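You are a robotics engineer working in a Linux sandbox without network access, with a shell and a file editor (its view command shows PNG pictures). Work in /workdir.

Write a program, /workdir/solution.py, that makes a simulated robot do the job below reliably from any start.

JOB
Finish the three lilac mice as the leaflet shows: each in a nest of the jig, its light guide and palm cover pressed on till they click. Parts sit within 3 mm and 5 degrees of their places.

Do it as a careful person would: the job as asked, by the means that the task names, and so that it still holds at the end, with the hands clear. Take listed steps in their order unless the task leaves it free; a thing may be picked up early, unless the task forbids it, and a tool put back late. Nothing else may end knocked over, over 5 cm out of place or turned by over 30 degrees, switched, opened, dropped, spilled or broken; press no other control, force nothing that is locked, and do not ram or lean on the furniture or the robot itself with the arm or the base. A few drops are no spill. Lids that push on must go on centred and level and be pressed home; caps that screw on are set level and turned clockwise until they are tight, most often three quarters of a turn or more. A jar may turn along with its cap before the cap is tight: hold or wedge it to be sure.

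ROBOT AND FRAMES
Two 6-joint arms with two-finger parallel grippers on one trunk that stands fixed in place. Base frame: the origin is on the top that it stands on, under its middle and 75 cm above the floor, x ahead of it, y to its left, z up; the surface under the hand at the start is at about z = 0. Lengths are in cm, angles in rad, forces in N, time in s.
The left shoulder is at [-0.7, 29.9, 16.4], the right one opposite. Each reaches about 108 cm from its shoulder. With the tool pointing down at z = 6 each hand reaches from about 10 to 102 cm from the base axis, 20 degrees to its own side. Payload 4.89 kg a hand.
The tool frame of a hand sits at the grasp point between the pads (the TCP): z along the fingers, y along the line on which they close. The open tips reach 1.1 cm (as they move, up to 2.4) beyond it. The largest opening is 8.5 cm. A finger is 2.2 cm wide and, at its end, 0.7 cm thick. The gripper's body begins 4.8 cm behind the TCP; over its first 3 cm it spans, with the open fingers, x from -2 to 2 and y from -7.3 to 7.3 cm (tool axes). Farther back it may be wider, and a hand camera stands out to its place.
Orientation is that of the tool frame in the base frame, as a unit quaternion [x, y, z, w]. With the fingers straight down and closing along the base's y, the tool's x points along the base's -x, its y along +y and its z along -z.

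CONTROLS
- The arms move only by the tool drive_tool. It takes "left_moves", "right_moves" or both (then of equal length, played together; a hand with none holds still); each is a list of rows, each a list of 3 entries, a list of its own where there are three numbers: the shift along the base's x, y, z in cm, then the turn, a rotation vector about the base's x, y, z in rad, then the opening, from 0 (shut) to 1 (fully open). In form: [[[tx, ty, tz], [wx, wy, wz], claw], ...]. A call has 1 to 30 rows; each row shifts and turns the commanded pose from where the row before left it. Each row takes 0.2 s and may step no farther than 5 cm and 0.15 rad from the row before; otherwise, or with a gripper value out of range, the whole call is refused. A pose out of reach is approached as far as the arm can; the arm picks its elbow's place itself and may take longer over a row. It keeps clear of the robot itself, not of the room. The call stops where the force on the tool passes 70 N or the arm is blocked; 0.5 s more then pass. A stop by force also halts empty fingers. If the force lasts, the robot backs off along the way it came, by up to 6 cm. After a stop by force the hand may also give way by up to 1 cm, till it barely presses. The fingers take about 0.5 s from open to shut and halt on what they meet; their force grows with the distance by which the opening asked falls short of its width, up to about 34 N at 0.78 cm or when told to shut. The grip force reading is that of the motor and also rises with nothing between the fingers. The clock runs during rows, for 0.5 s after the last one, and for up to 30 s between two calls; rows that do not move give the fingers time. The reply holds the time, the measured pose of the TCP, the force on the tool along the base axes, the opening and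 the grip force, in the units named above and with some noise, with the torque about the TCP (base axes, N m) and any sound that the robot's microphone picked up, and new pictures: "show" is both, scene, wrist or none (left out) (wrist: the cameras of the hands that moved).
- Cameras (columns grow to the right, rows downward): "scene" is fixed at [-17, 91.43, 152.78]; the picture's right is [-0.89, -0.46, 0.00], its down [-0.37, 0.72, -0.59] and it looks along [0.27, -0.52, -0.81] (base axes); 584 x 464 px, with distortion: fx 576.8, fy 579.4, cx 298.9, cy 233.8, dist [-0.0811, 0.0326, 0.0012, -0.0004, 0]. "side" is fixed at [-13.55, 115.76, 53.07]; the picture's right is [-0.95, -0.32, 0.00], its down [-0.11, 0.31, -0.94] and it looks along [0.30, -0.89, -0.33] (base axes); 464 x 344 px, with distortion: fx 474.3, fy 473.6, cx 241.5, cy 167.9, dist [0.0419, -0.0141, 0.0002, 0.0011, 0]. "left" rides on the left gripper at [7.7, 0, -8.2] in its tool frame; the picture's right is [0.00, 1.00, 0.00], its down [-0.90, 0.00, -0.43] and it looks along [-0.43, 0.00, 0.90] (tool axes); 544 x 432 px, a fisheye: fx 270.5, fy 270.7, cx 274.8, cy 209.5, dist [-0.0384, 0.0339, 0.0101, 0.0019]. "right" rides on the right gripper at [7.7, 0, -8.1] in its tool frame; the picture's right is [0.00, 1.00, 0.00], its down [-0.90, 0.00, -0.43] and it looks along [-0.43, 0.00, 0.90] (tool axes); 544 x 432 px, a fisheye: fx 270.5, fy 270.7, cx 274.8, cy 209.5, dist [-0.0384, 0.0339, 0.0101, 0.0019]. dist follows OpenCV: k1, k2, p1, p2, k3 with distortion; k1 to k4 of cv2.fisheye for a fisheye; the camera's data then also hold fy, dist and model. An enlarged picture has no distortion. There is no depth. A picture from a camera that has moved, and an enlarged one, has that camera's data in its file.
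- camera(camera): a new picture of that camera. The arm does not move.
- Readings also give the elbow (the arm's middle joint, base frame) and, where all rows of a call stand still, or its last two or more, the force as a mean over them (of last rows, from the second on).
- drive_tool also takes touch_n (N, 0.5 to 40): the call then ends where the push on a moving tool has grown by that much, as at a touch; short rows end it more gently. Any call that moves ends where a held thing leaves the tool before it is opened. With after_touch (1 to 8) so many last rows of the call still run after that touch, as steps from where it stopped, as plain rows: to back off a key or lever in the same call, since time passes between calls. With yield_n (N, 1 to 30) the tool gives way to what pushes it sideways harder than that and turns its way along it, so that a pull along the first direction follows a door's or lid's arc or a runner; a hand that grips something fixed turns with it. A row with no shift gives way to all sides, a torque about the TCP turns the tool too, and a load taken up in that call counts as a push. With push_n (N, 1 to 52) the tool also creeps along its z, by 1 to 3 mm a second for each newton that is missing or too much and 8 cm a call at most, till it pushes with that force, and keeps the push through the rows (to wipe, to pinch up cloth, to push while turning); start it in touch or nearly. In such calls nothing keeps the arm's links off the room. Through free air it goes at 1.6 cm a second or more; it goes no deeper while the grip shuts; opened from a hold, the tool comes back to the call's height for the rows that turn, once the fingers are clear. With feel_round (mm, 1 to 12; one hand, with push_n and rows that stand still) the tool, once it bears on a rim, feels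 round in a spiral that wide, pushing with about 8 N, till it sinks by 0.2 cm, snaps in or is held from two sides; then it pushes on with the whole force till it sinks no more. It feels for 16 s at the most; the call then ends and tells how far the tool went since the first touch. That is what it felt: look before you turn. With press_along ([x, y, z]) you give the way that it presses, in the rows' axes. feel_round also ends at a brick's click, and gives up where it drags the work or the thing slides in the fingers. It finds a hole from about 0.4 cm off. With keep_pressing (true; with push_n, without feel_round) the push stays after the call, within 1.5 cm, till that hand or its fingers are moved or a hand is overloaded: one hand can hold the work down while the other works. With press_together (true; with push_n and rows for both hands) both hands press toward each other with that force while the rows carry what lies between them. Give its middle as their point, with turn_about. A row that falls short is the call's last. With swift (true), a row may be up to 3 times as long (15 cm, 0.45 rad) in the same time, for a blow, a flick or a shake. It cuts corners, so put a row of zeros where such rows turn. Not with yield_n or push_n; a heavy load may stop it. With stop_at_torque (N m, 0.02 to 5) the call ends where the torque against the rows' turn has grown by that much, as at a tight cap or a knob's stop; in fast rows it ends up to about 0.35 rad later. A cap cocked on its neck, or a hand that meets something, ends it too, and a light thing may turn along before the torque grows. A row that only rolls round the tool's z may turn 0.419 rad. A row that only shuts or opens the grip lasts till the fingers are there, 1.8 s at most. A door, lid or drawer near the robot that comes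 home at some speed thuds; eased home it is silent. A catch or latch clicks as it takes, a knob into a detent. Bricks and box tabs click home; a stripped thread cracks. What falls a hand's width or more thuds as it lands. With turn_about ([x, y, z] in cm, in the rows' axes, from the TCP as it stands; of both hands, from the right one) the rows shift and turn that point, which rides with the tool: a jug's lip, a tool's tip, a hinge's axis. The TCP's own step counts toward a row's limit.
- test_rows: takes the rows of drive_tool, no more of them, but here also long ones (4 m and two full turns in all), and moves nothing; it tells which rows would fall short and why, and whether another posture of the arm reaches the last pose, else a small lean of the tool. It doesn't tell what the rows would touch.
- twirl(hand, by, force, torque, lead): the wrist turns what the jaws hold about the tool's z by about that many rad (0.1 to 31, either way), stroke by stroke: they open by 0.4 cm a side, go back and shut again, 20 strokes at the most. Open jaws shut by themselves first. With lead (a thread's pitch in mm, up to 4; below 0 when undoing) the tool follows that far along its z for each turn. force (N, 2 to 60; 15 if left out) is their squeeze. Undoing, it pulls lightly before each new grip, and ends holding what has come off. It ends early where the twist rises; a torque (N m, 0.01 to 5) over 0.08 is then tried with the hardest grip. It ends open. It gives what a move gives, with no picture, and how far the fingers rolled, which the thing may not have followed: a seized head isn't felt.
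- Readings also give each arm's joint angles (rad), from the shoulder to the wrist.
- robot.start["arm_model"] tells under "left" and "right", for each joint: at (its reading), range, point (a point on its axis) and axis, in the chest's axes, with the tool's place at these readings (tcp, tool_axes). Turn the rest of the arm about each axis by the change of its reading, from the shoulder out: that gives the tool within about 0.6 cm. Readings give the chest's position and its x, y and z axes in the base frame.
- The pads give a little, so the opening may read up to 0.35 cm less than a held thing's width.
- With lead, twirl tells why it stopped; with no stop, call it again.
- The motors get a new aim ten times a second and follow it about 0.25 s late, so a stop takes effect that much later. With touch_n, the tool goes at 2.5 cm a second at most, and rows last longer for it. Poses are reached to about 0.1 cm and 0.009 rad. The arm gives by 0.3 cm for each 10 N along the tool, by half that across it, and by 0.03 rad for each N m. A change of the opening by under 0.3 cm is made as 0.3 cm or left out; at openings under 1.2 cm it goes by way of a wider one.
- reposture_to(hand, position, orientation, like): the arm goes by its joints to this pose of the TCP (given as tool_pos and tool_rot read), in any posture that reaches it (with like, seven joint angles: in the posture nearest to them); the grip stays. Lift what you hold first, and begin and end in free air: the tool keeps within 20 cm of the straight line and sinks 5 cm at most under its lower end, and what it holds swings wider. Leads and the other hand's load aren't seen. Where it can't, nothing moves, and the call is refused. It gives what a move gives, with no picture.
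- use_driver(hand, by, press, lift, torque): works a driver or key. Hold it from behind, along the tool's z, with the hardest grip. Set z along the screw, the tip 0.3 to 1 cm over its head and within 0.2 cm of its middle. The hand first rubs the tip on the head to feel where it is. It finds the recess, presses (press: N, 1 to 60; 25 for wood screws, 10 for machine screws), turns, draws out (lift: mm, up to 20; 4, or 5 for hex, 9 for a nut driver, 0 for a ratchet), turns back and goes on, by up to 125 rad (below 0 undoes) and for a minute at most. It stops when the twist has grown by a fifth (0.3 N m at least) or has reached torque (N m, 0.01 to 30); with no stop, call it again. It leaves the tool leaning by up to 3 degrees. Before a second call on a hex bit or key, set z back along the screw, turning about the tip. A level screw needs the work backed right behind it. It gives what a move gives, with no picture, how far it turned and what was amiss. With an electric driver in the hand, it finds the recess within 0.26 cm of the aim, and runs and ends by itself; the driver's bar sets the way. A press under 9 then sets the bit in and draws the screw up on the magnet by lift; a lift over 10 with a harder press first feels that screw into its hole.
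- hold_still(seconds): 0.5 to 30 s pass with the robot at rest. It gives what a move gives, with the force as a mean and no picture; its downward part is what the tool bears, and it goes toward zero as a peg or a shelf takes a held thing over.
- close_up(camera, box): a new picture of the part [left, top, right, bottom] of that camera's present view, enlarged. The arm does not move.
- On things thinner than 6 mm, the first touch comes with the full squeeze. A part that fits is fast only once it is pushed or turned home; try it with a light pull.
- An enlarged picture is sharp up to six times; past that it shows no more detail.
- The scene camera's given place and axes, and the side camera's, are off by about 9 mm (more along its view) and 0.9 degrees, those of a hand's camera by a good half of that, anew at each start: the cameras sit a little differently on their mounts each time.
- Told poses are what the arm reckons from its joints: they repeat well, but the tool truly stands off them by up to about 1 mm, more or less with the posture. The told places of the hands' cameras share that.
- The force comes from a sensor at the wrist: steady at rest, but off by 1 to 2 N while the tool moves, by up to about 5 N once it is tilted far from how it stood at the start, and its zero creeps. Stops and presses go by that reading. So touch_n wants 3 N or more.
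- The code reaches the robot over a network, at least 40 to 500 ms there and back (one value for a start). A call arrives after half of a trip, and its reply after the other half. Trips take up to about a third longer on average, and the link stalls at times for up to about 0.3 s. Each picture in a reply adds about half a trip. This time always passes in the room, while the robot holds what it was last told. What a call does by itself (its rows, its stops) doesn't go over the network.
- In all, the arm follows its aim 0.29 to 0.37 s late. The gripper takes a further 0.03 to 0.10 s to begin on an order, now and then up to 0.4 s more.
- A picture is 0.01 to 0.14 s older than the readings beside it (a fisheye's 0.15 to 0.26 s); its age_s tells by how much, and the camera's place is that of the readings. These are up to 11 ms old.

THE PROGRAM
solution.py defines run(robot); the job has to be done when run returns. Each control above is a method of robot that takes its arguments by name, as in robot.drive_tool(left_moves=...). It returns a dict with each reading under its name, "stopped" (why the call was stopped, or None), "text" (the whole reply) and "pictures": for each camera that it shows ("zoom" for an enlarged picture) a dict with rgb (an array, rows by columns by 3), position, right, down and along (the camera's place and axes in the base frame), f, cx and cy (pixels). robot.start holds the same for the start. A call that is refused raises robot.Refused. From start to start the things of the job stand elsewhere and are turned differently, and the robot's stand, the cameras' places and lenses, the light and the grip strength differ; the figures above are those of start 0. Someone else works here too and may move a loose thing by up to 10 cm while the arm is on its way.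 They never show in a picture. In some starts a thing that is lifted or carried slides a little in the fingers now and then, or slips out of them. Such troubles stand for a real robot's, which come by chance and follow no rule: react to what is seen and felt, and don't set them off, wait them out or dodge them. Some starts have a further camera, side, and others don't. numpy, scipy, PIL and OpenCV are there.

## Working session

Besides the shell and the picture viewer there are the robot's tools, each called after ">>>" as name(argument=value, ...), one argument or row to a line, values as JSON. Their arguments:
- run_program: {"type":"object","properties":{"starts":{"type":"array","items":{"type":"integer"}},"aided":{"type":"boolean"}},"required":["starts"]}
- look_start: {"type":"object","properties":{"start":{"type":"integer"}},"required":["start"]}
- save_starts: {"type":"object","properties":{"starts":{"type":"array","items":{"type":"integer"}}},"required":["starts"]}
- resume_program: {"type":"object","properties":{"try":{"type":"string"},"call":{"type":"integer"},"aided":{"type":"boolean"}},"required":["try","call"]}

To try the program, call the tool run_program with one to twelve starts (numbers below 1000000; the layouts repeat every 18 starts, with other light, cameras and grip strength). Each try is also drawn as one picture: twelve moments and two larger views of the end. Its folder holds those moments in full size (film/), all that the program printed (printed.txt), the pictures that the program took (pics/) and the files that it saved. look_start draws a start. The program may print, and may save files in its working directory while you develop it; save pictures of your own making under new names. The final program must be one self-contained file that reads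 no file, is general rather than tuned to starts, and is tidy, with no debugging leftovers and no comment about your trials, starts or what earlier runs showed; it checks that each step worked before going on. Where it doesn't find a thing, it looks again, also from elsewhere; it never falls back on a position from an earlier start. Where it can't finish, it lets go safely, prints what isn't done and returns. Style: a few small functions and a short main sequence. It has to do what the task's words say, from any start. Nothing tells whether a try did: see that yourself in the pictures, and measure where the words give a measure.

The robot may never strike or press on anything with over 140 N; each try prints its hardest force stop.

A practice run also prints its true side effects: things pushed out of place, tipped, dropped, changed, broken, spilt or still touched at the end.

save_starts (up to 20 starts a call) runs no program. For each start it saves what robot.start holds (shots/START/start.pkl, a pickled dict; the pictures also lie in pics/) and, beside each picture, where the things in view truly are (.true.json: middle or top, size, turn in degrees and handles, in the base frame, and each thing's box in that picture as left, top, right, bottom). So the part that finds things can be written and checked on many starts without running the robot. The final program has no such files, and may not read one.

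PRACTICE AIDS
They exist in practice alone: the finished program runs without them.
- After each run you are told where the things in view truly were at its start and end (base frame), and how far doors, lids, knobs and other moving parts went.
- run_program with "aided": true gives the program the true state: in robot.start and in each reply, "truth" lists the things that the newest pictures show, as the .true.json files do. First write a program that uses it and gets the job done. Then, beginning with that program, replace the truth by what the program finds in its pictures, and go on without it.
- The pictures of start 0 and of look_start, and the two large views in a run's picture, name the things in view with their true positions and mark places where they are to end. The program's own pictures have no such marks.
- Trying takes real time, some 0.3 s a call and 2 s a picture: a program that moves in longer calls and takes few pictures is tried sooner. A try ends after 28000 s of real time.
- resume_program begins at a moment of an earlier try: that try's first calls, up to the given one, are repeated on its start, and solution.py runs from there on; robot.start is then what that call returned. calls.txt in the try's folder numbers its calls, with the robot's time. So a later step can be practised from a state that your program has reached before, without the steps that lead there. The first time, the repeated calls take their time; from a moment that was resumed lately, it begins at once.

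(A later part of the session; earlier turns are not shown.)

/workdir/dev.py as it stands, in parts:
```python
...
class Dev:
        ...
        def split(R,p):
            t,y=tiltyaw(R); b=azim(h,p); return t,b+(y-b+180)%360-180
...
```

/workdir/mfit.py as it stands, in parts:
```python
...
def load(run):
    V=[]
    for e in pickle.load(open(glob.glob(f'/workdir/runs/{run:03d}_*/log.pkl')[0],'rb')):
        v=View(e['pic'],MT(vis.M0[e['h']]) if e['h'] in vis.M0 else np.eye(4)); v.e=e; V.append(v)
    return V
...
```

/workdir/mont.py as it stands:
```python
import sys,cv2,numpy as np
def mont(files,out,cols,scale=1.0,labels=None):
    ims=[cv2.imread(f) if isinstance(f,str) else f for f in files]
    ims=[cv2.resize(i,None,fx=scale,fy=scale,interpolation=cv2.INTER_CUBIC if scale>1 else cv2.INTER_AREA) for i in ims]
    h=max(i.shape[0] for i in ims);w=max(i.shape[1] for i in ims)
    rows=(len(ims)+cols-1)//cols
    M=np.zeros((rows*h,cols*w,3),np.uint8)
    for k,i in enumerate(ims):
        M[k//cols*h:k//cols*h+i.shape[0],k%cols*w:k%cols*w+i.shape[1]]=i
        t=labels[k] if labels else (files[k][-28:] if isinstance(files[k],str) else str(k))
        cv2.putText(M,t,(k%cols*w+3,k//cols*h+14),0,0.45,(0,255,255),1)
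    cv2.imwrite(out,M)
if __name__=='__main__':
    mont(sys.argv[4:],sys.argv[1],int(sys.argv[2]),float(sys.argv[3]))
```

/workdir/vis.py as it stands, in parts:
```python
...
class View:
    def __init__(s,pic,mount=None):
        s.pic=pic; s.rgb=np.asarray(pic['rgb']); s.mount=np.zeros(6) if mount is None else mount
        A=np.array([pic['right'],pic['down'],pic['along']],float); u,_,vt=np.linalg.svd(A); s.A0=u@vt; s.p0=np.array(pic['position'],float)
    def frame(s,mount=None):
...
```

```bash
cd /workdir; cat > core.py <<'E'
"""Put three mice into the jig, then press a light guide and a palm cover onto each.

Lengths are in cm and angles in degrees. A pose is a 4x4 matrix in the base frame.
A mouse's frame lies on its foot, with x towards its rear; its parts' frames are parallel to it.
A hand's frame lies at the TCP, with z away from the fingertips and the camera on the -x side.
"""
from types import SimpleNamespace

import cv2
import numpy as np
from numpy.linalg import inv, norm
from scipy.ndimage import gaussian_filter1d
from scipy.spatial.transform import Rotation


# ---------------------------------------------------------------- poses

def rigid(position, rotation):
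    pose = np.eye(4)
    pose[:3, :3], pose[:3, 3] = rotation.as_matrix(), position
    return pose


def frame(x=0, y=0, z=0, yaw=0, pitch=0, roll=0):
    return rigid([x, y, z], Rotation.from_euler("ZYX", [yaw, pitch, roll], degrees=True))


def numbers(pose):
    return np.r_[pose[:3, 3], Rotation.from_matrix(pose[:3, :3]).as_euler("ZYX", degrees=True)]


def place(pose, points):
    return np.asarray(points, float) @ pose[:3, :3].T + pose[:3, 3]


def near(pose, other, distance, angle=180):
    gap = inv(other) @ pose
    return norm(gap[:3, 3]) < distance and np.degrees(Rotation.from_matrix(gap[:3, :3]).magnitude()) <= angle


# ---------------------------------------------------------------- what the things look like

def trace(points, step=0.25):
    """Cut a line into short segments. Seen from above, the stronger side of an edge is on its left."""
    points = np.asarray(points, float)
    cuts = [np.linspace(a, b, 1 + max(1, round(norm(b - a) / step))) for a, b in zip(points, points[1:])]
    return np.concatenate([np.stack([cut[:-1], cut[1:]], 1) for cut in cuts])


def mirrored(*lines):
    segments = np.concatenate([trace(line) for line in lines])
    return np.concatenate([segments, segments[:, ::-1] * [1, -1, 1]])


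def arch(x, half_width, top, bottom):
    angle = np.linspace(0, np.pi, 25)
    across, up = np.cos(angle), np.abs(np.sin(angle))
    return np.c_[np.full(25, x), half_width * np.sign(across) * np.abs(across) ** 0.8, bottom + (top - bottom) * up ** 0.8]


def outline(view, pose, cloud):
    """The silhouette of a convex shell, without the chords that span its openings."""
    corners = cloud[cv2.convexHull(np.float32(view.project(place(pose, cloud))), clockwise=True, returnPoints=False)[:, 0]]
    return np.concatenate([trace(pair, 0.2) for pair in zip(corners, np.roll(corners, -1, 0)) if norm(pair[0] - pair[1]) < 1.6])


def patch(xs, ys, z):
    return np.array([(x, y, z) for x in xs for y in ys], float)


NEST_YS = (-10, 0, 10)
JIG_MARKS = np.concatenate([trace(patch([-3.9], [y - .39, y + .39], 0).tolist() + patch([-1.5], [y + .39, y - .39], 0).tolist()
                                  + [(-3.9, y - .39, 0)]) for y in NEST_YS])
STRIP_XS = [-5.3, -4.5, -3.5, -2.5, -1.5, -0.5, 0.1]
MOUSE_LIGHT = mirrored(
    np.c_[STRIP_XS, [.46, .49, .52, .53, .54, .52, .49], [2.27, 2.54, 2.86, 3.12, 3.37, 3.61, 3.71]],
    np.c_[np.full(6, .27), [.6, 1.25, 2, 2.5, 2.85, 3.05], [3.75, 3.82, 3.74, 3.58, 3.40, 3.20]],
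    [(2.645 + .178 * np.cos(a), .946 + .178 * np.sin(a), 3.09) for a in np.linspace(0, 2 * np.pi, 9)])
MOUSE_TINT = mirrored(
    np.c_[STRIP_XS, [1.07, 1.12, 1.16, 1.19, 1.19, 1.17, 1.16], [2.34, 2.61, 2.91, 3.18, 3.43, 3.65, 3.77]],
    [(-5.385, .35, 2.28), (-5.385, 1.05, 2.28)])
COVER_SHELL = np.concatenate([arch(*section) for section in [
    (-2.46, 3.28, 1.55, -.83), (-1.5, 3.30, 1.53, -.97), (-.5, 3.24, 1.33, -1.13), (.4, 2.94, .93, -1.27),
    (1.2, 2.48, .42, -1.39), (1.8, 1.88, -.15, -1.48), (2.2, 1.28, -.68, -1.54), (2.46, .5, -1.21, -1.55)]])
COVER_RIM = trace(arch(-2.46, 3.13, 1.40, -.83)[5:-5])
COVER_LOGO = mirrored([(-.33, -.29, 1.28), (-.73, -.02, 1.40)])
GUIDE_BAND = np.concatenate([arch(x, 3.25, 1.15, -1.15) for x in (-.2, .2)])


def jig_edges(view, pose):
    return [("light", JIG_MARKS)]


def mouse_edges(view, pose):
    return [("light", MOUSE_LIGHT), ("tint", MOUSE_TINT)]


def guide_edges(view, pose):
    return [("tint", outline(view, pose, GUIDE_BAND))]


def cover_edges(view, pose):
    edges = [("tint", outline(view, pose, COVER_SHELL)), ("light", COVER_LOGO)]
    seen_from_front = place(inv(pose), view.pose[:3, 3])[0] < -4
    return edges + [("tint", COVER_RIM)] * int(seen_from_front)


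# ---------------------------------------------------------------- pictures

class View:
    def __init__(self, picture, mount, balance):
        self.lens = picture
        axes = np.transpose([picture[key] for key in ("right", "down", "along")])
        self.pose = rigid(picture["position"], Rotation.from_matrix(axes)) @ mount
        self.rgb = cv2.GaussianBlur(np.float32(picture["rgb"] * balance), (0, 0), 0.8)
        red, green, blue = cv2.split(self.rgb)
        self.planes = {"light": (red + green + blue) / 3, "tint": (red + blue) / 2 - green}

    def project(self, points, shift=np.eye(4)):
        x, y, z = np.moveaxis(place(inv(self.pose @ shift), points), -1, 0)
        lens = self.lens
        if lens.get("model") == "fisheye":
            angle = np.arctan2(np.hypot(x, y), z)
            gain = angle * np.polyval([*lens["dist"][::-1], 1], angle ** 2) / (np.hypot(x, y) + 1e-9)
        else:
            gain = 1 / np.maximum(z, 1e-3)
        return np.stack([lens["cx"] + lens["f"] * gain * x, lens["cy"] + lens.get("fy", lens["f"]) * gain * y], -1)


def sample(image, pixels):
    return cv2.remap(image, np.float32(pixels), None, cv2.INTER_LINEAR, borderValue=(np.nan,) * 4)


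def find_edges(view, plane, segments, reach):
    """For each segment: the pixel of the best edge across it, and its normal in cm a pixel (NaN if there is none)."""
    ends = view.project(segments)
    middle, along = ends.mean(1), ends[:, 1] - ends[:, 0]
    normal = along[:, ::-1] * [1, -1] / (norm(along, axis=1, keepdims=True) + 1e-9)
    scale = view.lens["f"] / norm(segments.mean(1) - view.pose[:3, 3], axis=1)
    half = int(reach * np.median(scale)) + 2
    steps = np.arange(-half - 5, half + 6)
    profile = sample(view.planes[plane], middle[:, None] + steps[:, None] * normal[:, None])
    slope = np.nan_to_num(gaussian_filter1d(profile, 1.2, order=1))[:, 5:-5]
    peak = 1 + np.argmax(slope[:, 1:-1] * (1 - 0.5 * (steps[6:-6] / half) ** 2), axis=1)
    before, top, after = np.take_along_axis(slope, peak[:, None] + [-1, 0, 1], 1).T
    offset = peak - half + np.clip((after - before) / np.maximum(2 * (2 * top - before - after), 1e-6), -1, 1)
    scale[top < max(1.0, 0.25 * np.median(top))] = np.nan
    return middle + offset[:, None] * normal, normal / scale[:, None]


def fit(views, edges, pose, slack, reach=0.8, mount_slack=(0,) * 6):
    """Shift a pose, and the camera's mount, within their slack till the model's edges lie on the pictures' edges."""
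    slack, state = np.r_[slack, mount_slack], np.zeros(12)

    def unpack(state):
        return pose @ frame(*(state * slack)[:6]), frame(*(state * slack)[6:])

    def errors(state):
        now, shift = unpack(state)
        return np.concatenate([((view.project(place(now, points), shift) - pixels) * normals).sum(1)
                               for view, points, pixels, normals in matches])

    free, mounts = np.flatnonzero(slack), [view.pose for view in views]
    for reach in np.geomspace(reach, 0.1, 7):
        now, shift = unpack(state)
        matches = [(view, segments.mean(1), *find_edges(view.shifted(shift), plane, place(now, segments), reach))
                   for view in views for plane, segments in edges(view, now)]
        error = errors(state)
        jacobian = np.nan_to_num([errors(state + 1e-3 * np.eye(12)[i]) - error for i in free]) * 1e3
        error, step = np.nan_to_num(error), np.zeros(len(free))
        for _ in range(4):
            weighted = jacobian / (0.07 ** 2 * (1 + ((error + step @ jacobian) / (0.3 * reach)) ** 2) ** 2)
            step = -np.linalg.solve(weighted @ jacobian.T + np.eye(len(free)), weighted @ error + state[free])
        state[free] += step
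    now, shift = unpack(state)
    tolerance = max(0.04, 0.8 * norm(now[:3, 3] - views[0].pose[:3, 3]) / views[0].lens["f"])
    return SimpleNamespace(pose=now, shift=shift, match=np.mean(np.abs(errors(state)) < tolerance))
E
python3 - <<'E'
import re
s=open('/workdir/core.py').read()
s=s.replace('''def find_edges(view, plane, segments, reach):''','''def find_edges(view, shift, plane, segments, reach):''').replace("ends = view.project(segments)","ends = view.project(segments, shift)").replace("find_edges(view.shifted(shift), plane","find_edges(view, shift, plane").replace("free, mounts = np.flatnonzero(slack), [view.pose for view in views]","free = np.flatnonzero(slack)")
open('/workdir/core.py','w').write(s)
E
cat > off.py <<'E'
from core import *
import pickle,glob,vis,time
from mont import mont
np.set_printoptions(suppress=True,linewidth=200,precision=2)
def MT(m): return rigid(m[:3],Rotation.from_rotvec(m[3:6]).inv())
def load(run,cal=True):
    V=[]
    for e in pickle.load(open(glob.glob(f'/workdir/runs/{run:03d}_*/log.pkl')[0],'rb')):
        v=View(e['pic'],MT(vis.M0[e['h']]) if e['h'] in vis.M0 and cal else np.eye(4),1.0); v.e=e; V.append(v)
    return V
def draw(v,edges=None,pose=None,k=1,im=None,shift=np.eye(4)):
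    if im is None: im=cv2.resize(np.ascontiguousarray(np.uint8(v.lens['rgb'])[...,::-1]),None,fx=k,fy=k,interpolation=cv2.INTER_CUBIC)
    if edges:
        for plane,s in edges(v,pose):
            px,n=find_edges(v,shift,plane,place(pose,s),.1); q=v.project(place(pose,s.mean(1)),shift); e=abs(((q-px)*n).sum(1))
            for p,ee in zip(q,e): cv2.circle(im,tuple(np.int32(np.clip(p+.5,-999,999)*k*16-8)),20,(0,255,0) if ee<.04 else (0,0,255),-1,cv2.LINE_AA,4)
    return im
E
cat > t.py <<'E'
from off import *
V=load(3); rng=np.random.default_rng(0)
def trial(v,edges,T,slack,noise):
    R=[];M=[]; t=time.time()
    for k in range(6):
        f=fit([v],edges,T@frame(*(rng.normal(size=6)*noise)),slack); R.append(numbers(inv(T)@f.pose)); M.append(f.match)
    print(np.median(R,0),'max dev',np.abs(R-np.median(R,0)).max(0),np.round([min(M),max(M)],2),round((time.time()-t)/6,3)); return f
print('mouse')
for v in V[:8]: trial(v,mouse_edges,frame(42.32,19.16,-.12,70.7),[1,1,.5,10,3,3],[.3,.3,.2,4,0,0])
print('cover')
for v in V[8::2]: trial(v,cover_edges,frame(36.76,-42.75,1.55,-2.1,-9),[1,1,.5,10,1,1],[.3,.3,.2,6,0,0])
print('guide'); I=[]
for v in V[9::2]: f=trial(v,guide_edges,frame(37.05,-33.93,1.6,0),[1,1,.1,5,1,1],[.3,.3,.0,2,0,0]); I.append(draw(v,guide_edges,f.pose))
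mont(I,'v/a.png',3,1)
for h in('left','right'):
    W=[v for v in load(5,False) if v.e['h']==h and 'model' not in v.lens]
    for idx in(range(15),range(9),range(0,9,2)):
        t=time.time(); f=fit([W[i] for i in idx],jig_edges,frame(37.3,-10.3,1),[1,1,.15,3,.2,.2],1.2,[.6,.6,.6,.6,.6,.6]); print(h,numbers(f.pose),numbers(f.shift),f.match,time.time()-t)
    print(numbers(MT(vis.M0[h])))
E
python3 t.py
```

```text
mouse
[-0.   -0.01 -0.03 -0.07 -0.11  0.  ] max dev [0.   0.   0.01 0.01 0.08 0.04] [1. 1.] 0.04
[-0.01 -0.02 -0.01 -0.03  0.08 -0.05] max dev [0.05 0.76 0.12 0.24 0.46 0.48] [0.27 1.  ] 0.029
[-0.06 -0.01  0.02 -0.04  0.24 -0.11] max dev [0.05 0.74 0.18 0.24 0.88 0.79] [0.28 0.98] 0.028
[ 0.01  0.03  0.   -0.03 -0.07  0.03] max dev [0.   0.01 0.01 0.02 0.04 0.04] [0.98 0.98] 0.028
[-0.01  0.02  0.03 -0.1  -0.01 -0.01] max dev [0.   0.03 0.02 0.02 0.03 0.06] [0.88 0.88] 0.029
[ 0.03 -0.03 -0.   -0.01 -0.11 -0.07] max dev [0.01 0.   0.02 0.   0.05 0.01] [1. 1.] 0.029
[ 0.05 -0.01  0.02 -0.03 -0.19 -0.07] max dev [0.15 0.67 0.15 0.64 0.25 1.54] [0.34 1.  ] 0.034
[ 0.03 -0.   -0.02 -0.06 -0.08 -0.1 ] max dev [0.03 0.75 0.03 0.16 0.52 0.66] [0.34 1.  ] 0.032
cover
[-0.03 -0.   -0.03 -0.11 -0.23 -0.01] max dev [0.   0.   0.   0.04 0.02 0.01] [1. 1.] 0.051
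[-0.02  0.   -0.   -0.09 -0.03 -0.06] max dev [0.   0.   0.01 0.03 0.02 0.01] [1. 1.] 0.057
[ 0.    0.02 -0.03 -0.08  0.04 -0.01] max dev [0.01 0.   0.01 0.03 0.02 0.01] [1. 1.] 0.053
[ 0.01 -0.03 -0.01  0.   -0.16  0.06] max dev [0.   0.   0.01 0.03 0.02 0.03] [1. 1.] 0.052
[ 0.04 -0.01  0.02  0.24  0.01  0.19] max dev [0.   0.02 0.01 0.12 0.01 0.03] [0.94 0.94] 0.062
[-0.08 -0.   -0.04 -0.07 -0.13 -0.11] max dev [0.   0.   0.01 0.02 0.04 0.01] [1. 1.] 0.053
guide
[ 0.04  0.01 -0.01  0.05 -0.04 -0.01] max dev [0.   0.   0.   0.   0.   0.01] [0.99 0.99] 0.047
[ 0.03  0.   -0.03 -0.11  0.18 -0.12] max dev [0.   0.   0.   0.03 0.   0.02] [0.94 0.94] 0.037
[ 0.05  0.02 -0.03 -0.22  0.14 -0.19] max dev [0.   0.   0.   0.2  0.   0.12] [0.92 0.92] 0.036
[ 0.05  0.01 -0.    0.08 -0.31  0.02] max dev [0.   0.35 0.   0.15 0.17 0.02] [0.78 0.96] 0.043
[ 0.1   0.03 -0.    0.23 -0.31 -0.02] max dev [0.01 0.49 0.   0.1  0.2  0.06] [0.74 0.92] 0.04
[ 0.01 -0.02 -0.01  0.03 -0.2  -0.01] max dev [0.   0.   0.   0.01 0.01 0.01] [0.98 0.98] 0.032
left [ 37.   -10.07   0.91   0.25  -0.01  -0.07] [-0.24 -0.17 -0.86  0.1   0.21 -0.22] 0.7982905982905983 0.22921347618103027
left [ 37.   -10.07   0.89   0.44  -0.01  -0.01] [-0.29 -0.2  -0.83 -0.07  0.3  -0.27] 0.98005698005698 0.1546611785888672
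left [ 37.   -10.06   0.92   0.39  -0.    -0.01] [-0.26 -0.18 -0.86 -0.02  0.25 -0.24] 0.9974358974358974 0.08887267112731934
[-0.2  -0.13 -0.87  0.22  0.13 -0.15]
right [ 37.06 -10.09   0.93   0.35  -0.01  -0.05] [-0.28  0.24  0.17 -0.5   0.02  0.54] 0.7854700854700855 0.20146632194519043
right [ 37.06 -10.09   0.92   0.54   0.01   0.01] [-0.42  0.21  0.18 -0.59  0.27  0.48] 0.9871794871794872 0.14361977577209473
right [ 37.06 -10.09   0.94   0.45   0.01   0.05] [-0.46  0.19  0.15 -0.49  0.34  0.45] 0.9769230769230769 0.11035418510437012
[-0.25  0.31  0.09 -0.15 -0.02  0.63]
```

View /workdir/v/a.png

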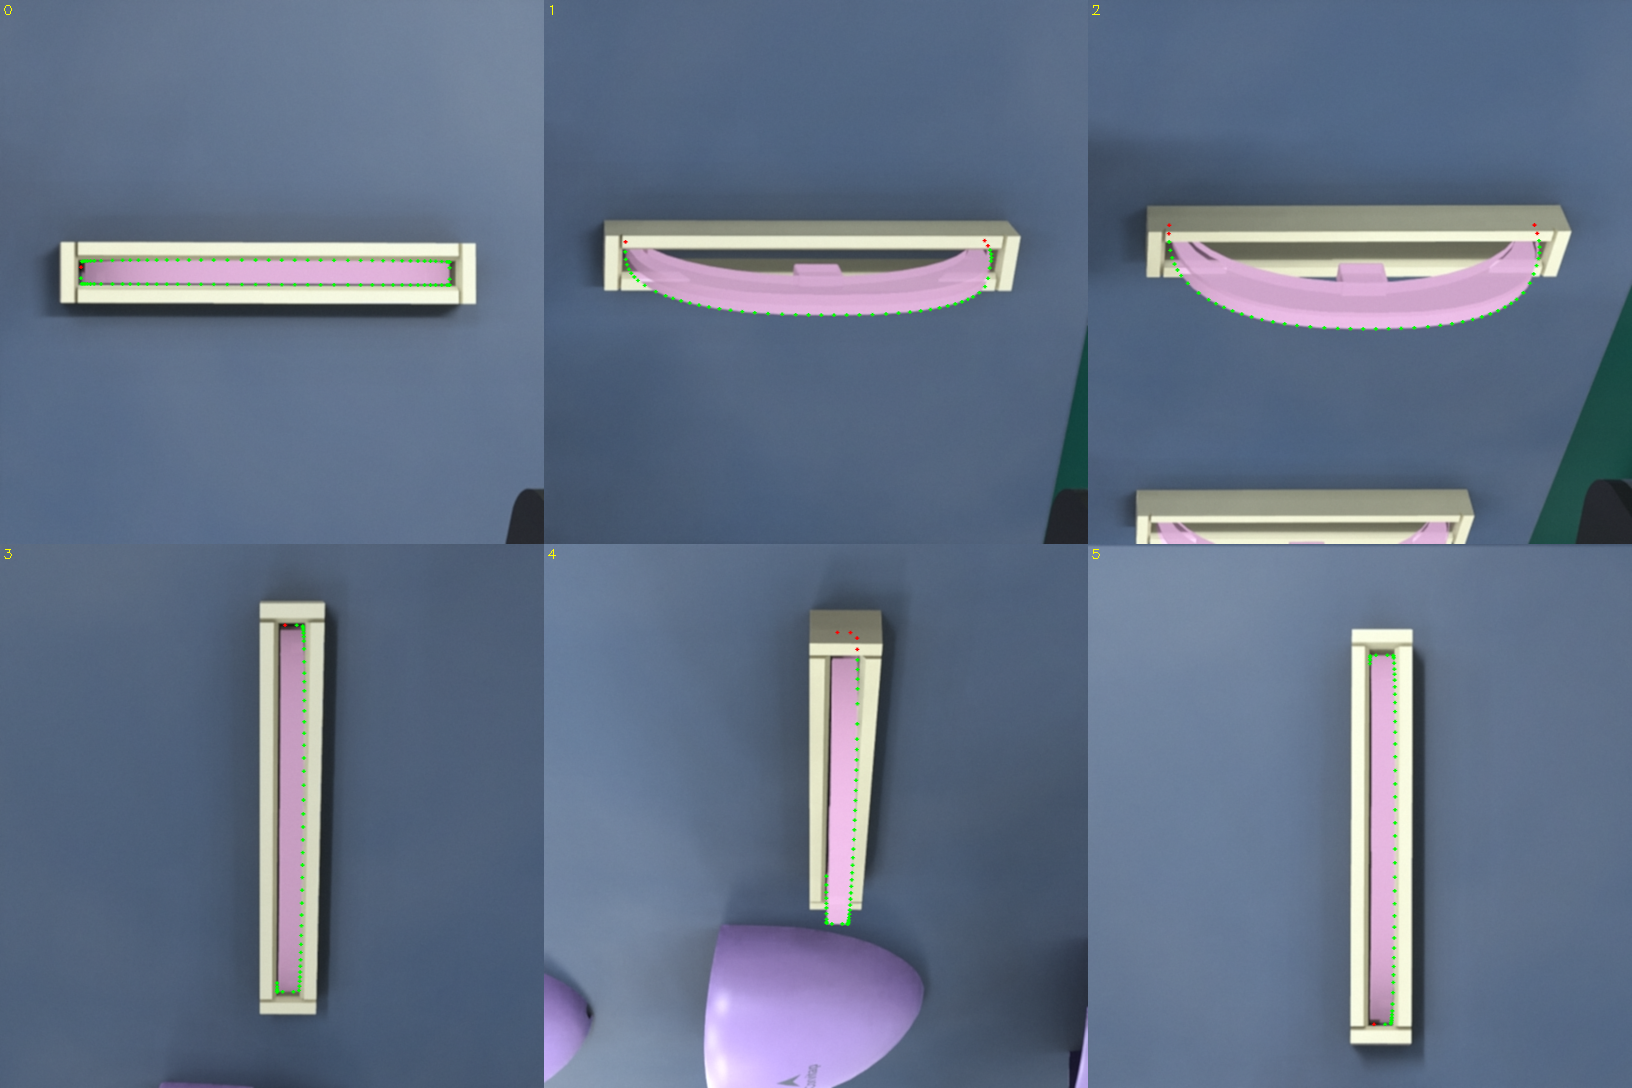

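```bash
cd /workdir; cat > t.py <<'E'
from off import *
V=load(3); V6=load(6)
import itertools
for v,T in((V[13],frame(37.09,-33.92,1.58)),(V[11],frame(37.09,-33.92,1.58))):
    T=fit([v],guide_edges,T,[1,1,.03,5,1,1]).pose
    # rectify on the near face
    j,i=np.meshgrid(np.arange(-3.6,3.6,.008),np.arange(1.5,-1.3,-.008))
    im=np.uint8(np.nan_to_num(sample(v.rgb,v.project(place(T,np.stack([0*i-.2,j,i],-1))))))[...,::-1].copy()
    for a,c in((arch(0,3.25,1.15,-1.15),(0,255,0)),(arch(0,2.95,.4,-1.15),(0,0,255))):
        for p in a: cv2.circle(im,(int((p[1]+3.6)/.008),int((1.5-p[2])/.008)),2,c,-1)
    I=globals().setdefault('I',[]); I.append(im)
mont(I,'v/a.png',1,1)
E
python3 t.py
```

```text
(no output)
```

View /workdir/v/a.png

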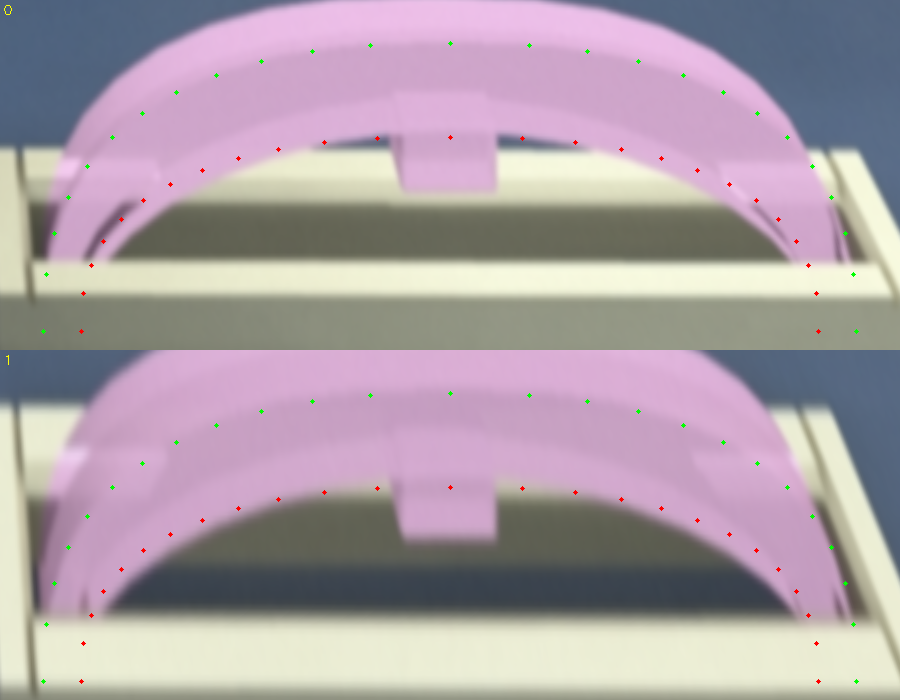

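```bash
cd /workdir; python3 - <<'E'
s=open('core.py').read()
a=s.index('class View:'); b=s.index('def sample(')
s=s[:a]+'''def project(lens, camera, points):
    x, y, z = np.moveaxis(place(inv(camera), points), -1, 0)
    if lens.get("model") == "fisheye":
        angle = np.arctan2(np.hypot(x, y), z)
        gain = angle * np.polyval([*lens["dist"][::-1], 1], angle ** 2) / (np.hypot(x, y) + 1e-9)
    else:
        gain = 1 / np.maximum(z, 1e-3)
    return np.stack([lens["cx"] + lens["f"] * gain * x, lens["cy"] + lens.get("fy", lens["f"]) * gain * y], -1)


def told_camera(picture):
    axes = np.transpose([picture[key] for key in ("right", "down", "along")])
    return rigid(picture["position"], Rotation.from_matrix(axes))


class View:
    def __init__(self, picture, mount, balance):
        self.lens, self.pose = picture, told_camera(picture) @ mount
        self.rgb = cv2.GaussianBlur(np.float32(picture["rgb"] * balance), (0, 0), 0.8)
        red, green, blue = cv2.split(self.rgb)
        self.planes = {"light": (red + green + blue) / 3, "tint": (red + blue) / 2 - green}

    def project(self, points, shift=np.eye(4)):
        return project(self.lens, self.pose @ shift, points)


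'''+s[b:]
s=s.replace('''    return [("tint", outline(view, pose, GUIDE_BAND))]
''','''    across = place(inv(pose), view.pose[:3, 3])[0]
    underside = trace(arch(0.2 * np.sign(across), 2.85, .42, -1.15)[3:-3][::-1 if across > 0 else 1])
    return [("tint", outline(view, pose, GUIDE_BAND))] + [("tint", underside)] * int(abs(across) > 0.2)
''')
open('core.py','w').write(s)
E
cat > arm.py <<'E'


# ---------------------------------------------------------------- an arm

class Trouble(Exception):
    """A step did not work."""


LANE_X, CARRY_Z, HIGH_Z = 32, 10.5, 38
WRIST_LENGTH, WRIST_OFFSET = 27, 13.3
STILL = [0, 0, 0]


class Arm:
    def __init__(self, robot, side):
        self.robot, self.side, self.sign = robot, side, 1 if side == "left" else -1
        self.base = np.add(robot.start["chest position"], robot.start["arm_model"][side]["point"][0])[:2]
        self.read(robot.start)
        self.lens = robot.start["pictures"][side]
        self.eye = inv(self.pose) @ told_camera(self.lens)
        self.mount, self.balance, self.claw, self.parked = np.eye(4), np.ones(3), 1.0, False

    def read(self, reply):
        tool = rigid(reply[self.side + "_tool_pos"], Rotation.from_quat(reply[self.side + "_tool_rot"]))
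        self.pose = tool @ frame(pitch=180)
        self.force, self.width = np.array(reply[self.side + "_ft_force"]), reply[self.side + "_width"]
        return reply

    def heading(self, at):
        """The yaw at which the last joint is in the middle of its range."""
        x, y = place(frame(*at), [0, 0, WRIST_LENGTH])[:2] - self.base
        return np.degrees(np.arctan2(y, x) + self.sign * np.arcsin(min(1, WRIST_OFFSET / np.hypot(x, y))))

    def unwound(self, pose):
        at = numbers(pose)
        at[3] -= 360 * round((at[3] - self.heading(at)) / 360)
        return at

    def route(self, start, goal):
        """Way points that keep long moves, and their turning, in the free lane between the robot and the leaflet."""
        start, goal = self.unwound(start), self.unwound(goal)
        if norm(goal[:2] - start[:2]) < 12 and abs(goal[3] - start[3]) < 45:
            return [goal]
        stops = [np.r_[x, at[1], max(at[2], CARRY_Z), at[3:]]
                 for at, x in ((start, start[0]), (start, LANE_X), (goal, LANE_X), (goal, goal[0]))]
        for at in stops[1:3]:
            at[3] = np.clip(at[3], self.heading(at) - 165, self.heading(at) + 165)
        return stops + [goal]

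    def rows(self, stops, shift=3.5, turn=7.5):
        track = [self.unwound(self.pose)]
        for stop in stops:
            gap = np.abs(stop - track[-1])
            count = int(np.ceil(max(norm(gap[:3]) / shift, gap[3:].sum() / turn, 1)))
            track += list(np.linspace(track[-1], stop, count + 1)[1:])
        poses = [frame(*at) for at in track]
        return [[(b - a)[:3, 3].tolist(), Rotation.from_matrix(b[:3, :3] @ a[:3, :3].T).as_rotvec().tolist(), self.claw]
                for a, b in zip(poses, poses[1:])]

    def reaches(self, *goals):
        stops = [stop for a, b in zip((self.pose,) + goals, goals) for stop in self.route(a, b)]
        for turn in (45, 90):
            rows = self.rows(stops, 100, turn)
            if len(rows) <= 30:
                break
        try:
            return "fall short" not in self.robot.test_rows(**{self.side + "_moves": rows})["text"]
        except self.robot.Refused:
            return False

    def drive(self, rows, **options):
        rows = rows + [[STILL, STILL, self.claw]] * 3
        for first in range(0, len(rows), 30):
            reply = self.read(self.robot.drive_tool(**{self.side + "_moves": rows[first:first + 30]}, **options))
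            if reply["stopped"]:
                break
        return reply

    def follow(self, stops):
        reply = self.drive(self.rows(stops))
        if reply["stopped"]:
            raise Trouble(f"the {self.side} arm was stopped: {reply['stopped']}")

    def move(self, goal):
        self.follow(self.route(self.pose, goal))

    def grip(self, claw):
        self.claw = claw
        self.drive([[STILL, STILL, claw]])

    def rise(self, height):
        at = self.unwound(self.pose)
        at[2] = max(at[2], height)
        self.follow([at])

    def swing(self, angles):
        return [np.r_[self.base + 40 * np.array([np.cos(a), self.sign * np.sin(a)]), HIGH_Z, self.sign * np.degrees(a) / 2, 0, 0]
                for a in np.radians(angles)]

    def park(self):
        """Swing the arm round to its own side, where the other one has the whole table."""
        if not self.parked:
            self.rise(HIGH_Z)
            self.move(frame(*self.swing([0])[0]))
            self.follow(self.swing([40, 80, 120]))
            self.parked = True

    def unpark(self):
        if self.parked:
            self.follow(self.swing([80, 40, 0]))
            self.parked = False

    def look(self, centre=None, radius=None):
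        """The whole picture of the hand's camera, or a close-up of what lies round a point."""
        if centre is None:
            picture = self.read(self.robot.camera(camera=self.side))["pictures"][self.side]
        else:
            camera = self.pose @ self.eye @ self.mount
            pixel = project(self.lens, camera, centre)
            half = max(46, self.lens["f"] * np.arctan2(radius, norm(centre - camera[:3, 3])))
            size = np.array(self.lens["rgb"].shape[1::-1]) - 1
            box = np.r_[np.clip(pixel - half, 0, size - 92), np.clip(pixel + half, 92, size)]
            picture = self.read(self.robot.close_up(camera=self.side, box=[int(edge) for edge in box]))["pictures"]["zoom"]
        return View(picture, self.mount, self.balance)
E
cat > spy.py <<'E'
import pickle,time,numpy as np
class Spy:
    """records pictures and short notes of every call"""
    def __init__(s,r): s._r=r; s.start=r.start; s.Refused=r.Refused; s.pics=[]; s.n=0; s.truth=r.start.get('truth'); s.f=open('spy.txt','w'); s.tag=''; s.last=r.start
    def note(s,*a): print(s.n,*a,file=s.f,flush=True)
    def __getattr__(s,name):
        def call(**k):
            s.n+=1; r=getattr(s._r,name)(**k)
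            if name=='test_rows': s.note('  test',r['text'][:150].replace('\n',' ')); return r
            s.last=r
            if r.get('truth'): s.truth=r['truth']
            for c,p in (r.get('pictures') or {}).items(): s.pics.append(dict(n=s.n,h=k.get('camera',c),pic=p,truth=r.get('truth'),tag=s.tag,reply={a:b for a,b in r.items() if a not in('pictures','text','truth')}))
            if name=='drive_tool':
                h='left' if 'left_moves' in k else 'right'
                extra=' '.join(l for l in r['text'].split('\n') if not l.startswith(('left_','right_','chest','time','left joints','right joints','truth')))
                s.note('  ',h[0],len(k[h+'_moves']),{a:b for a,b in k.items() if 'moves' not in a} or '','t',r['time'],'p',r[h+'_tool_pos'],'F',r[h+'_ft_force'],'w',r[h+'_width'],'g',r[h+'_grasp_force'],extra[:160])
            return r
        return call
    def dump(s): pickle.dump(s.pics,open('log.pkl','wb'))
E
cat core.py arm.py > main.py
cat > solution.py <<'E'
import sys; sys.path.insert(0,'/workdir')
from main import *
from spy import Spy
def run(robot):
    R=Spy(robot); L,Q=Arm(R,'left'),Arm(R,'right')
    C,G=None,None
    try:
        L.rise(HIGH_Z); Q.rise(HIGH_Z); L.park()
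        for y in(-8,-35): Q.move(frame(32,y,38,0,25)); R.tag='survey'; Q.look()
        Q.park(); L.unpark()
        for y in(45,8): L.move(frame(32,y,38,0,25)); L.look()
        r=robot.test_rows(left_moves=[[[0,0,1],[0,0,0],1]]); print([k for k in r if 'left' not in k and 'right' not in k])
    finally: R.dump()
E
```

```text
(no output)
```

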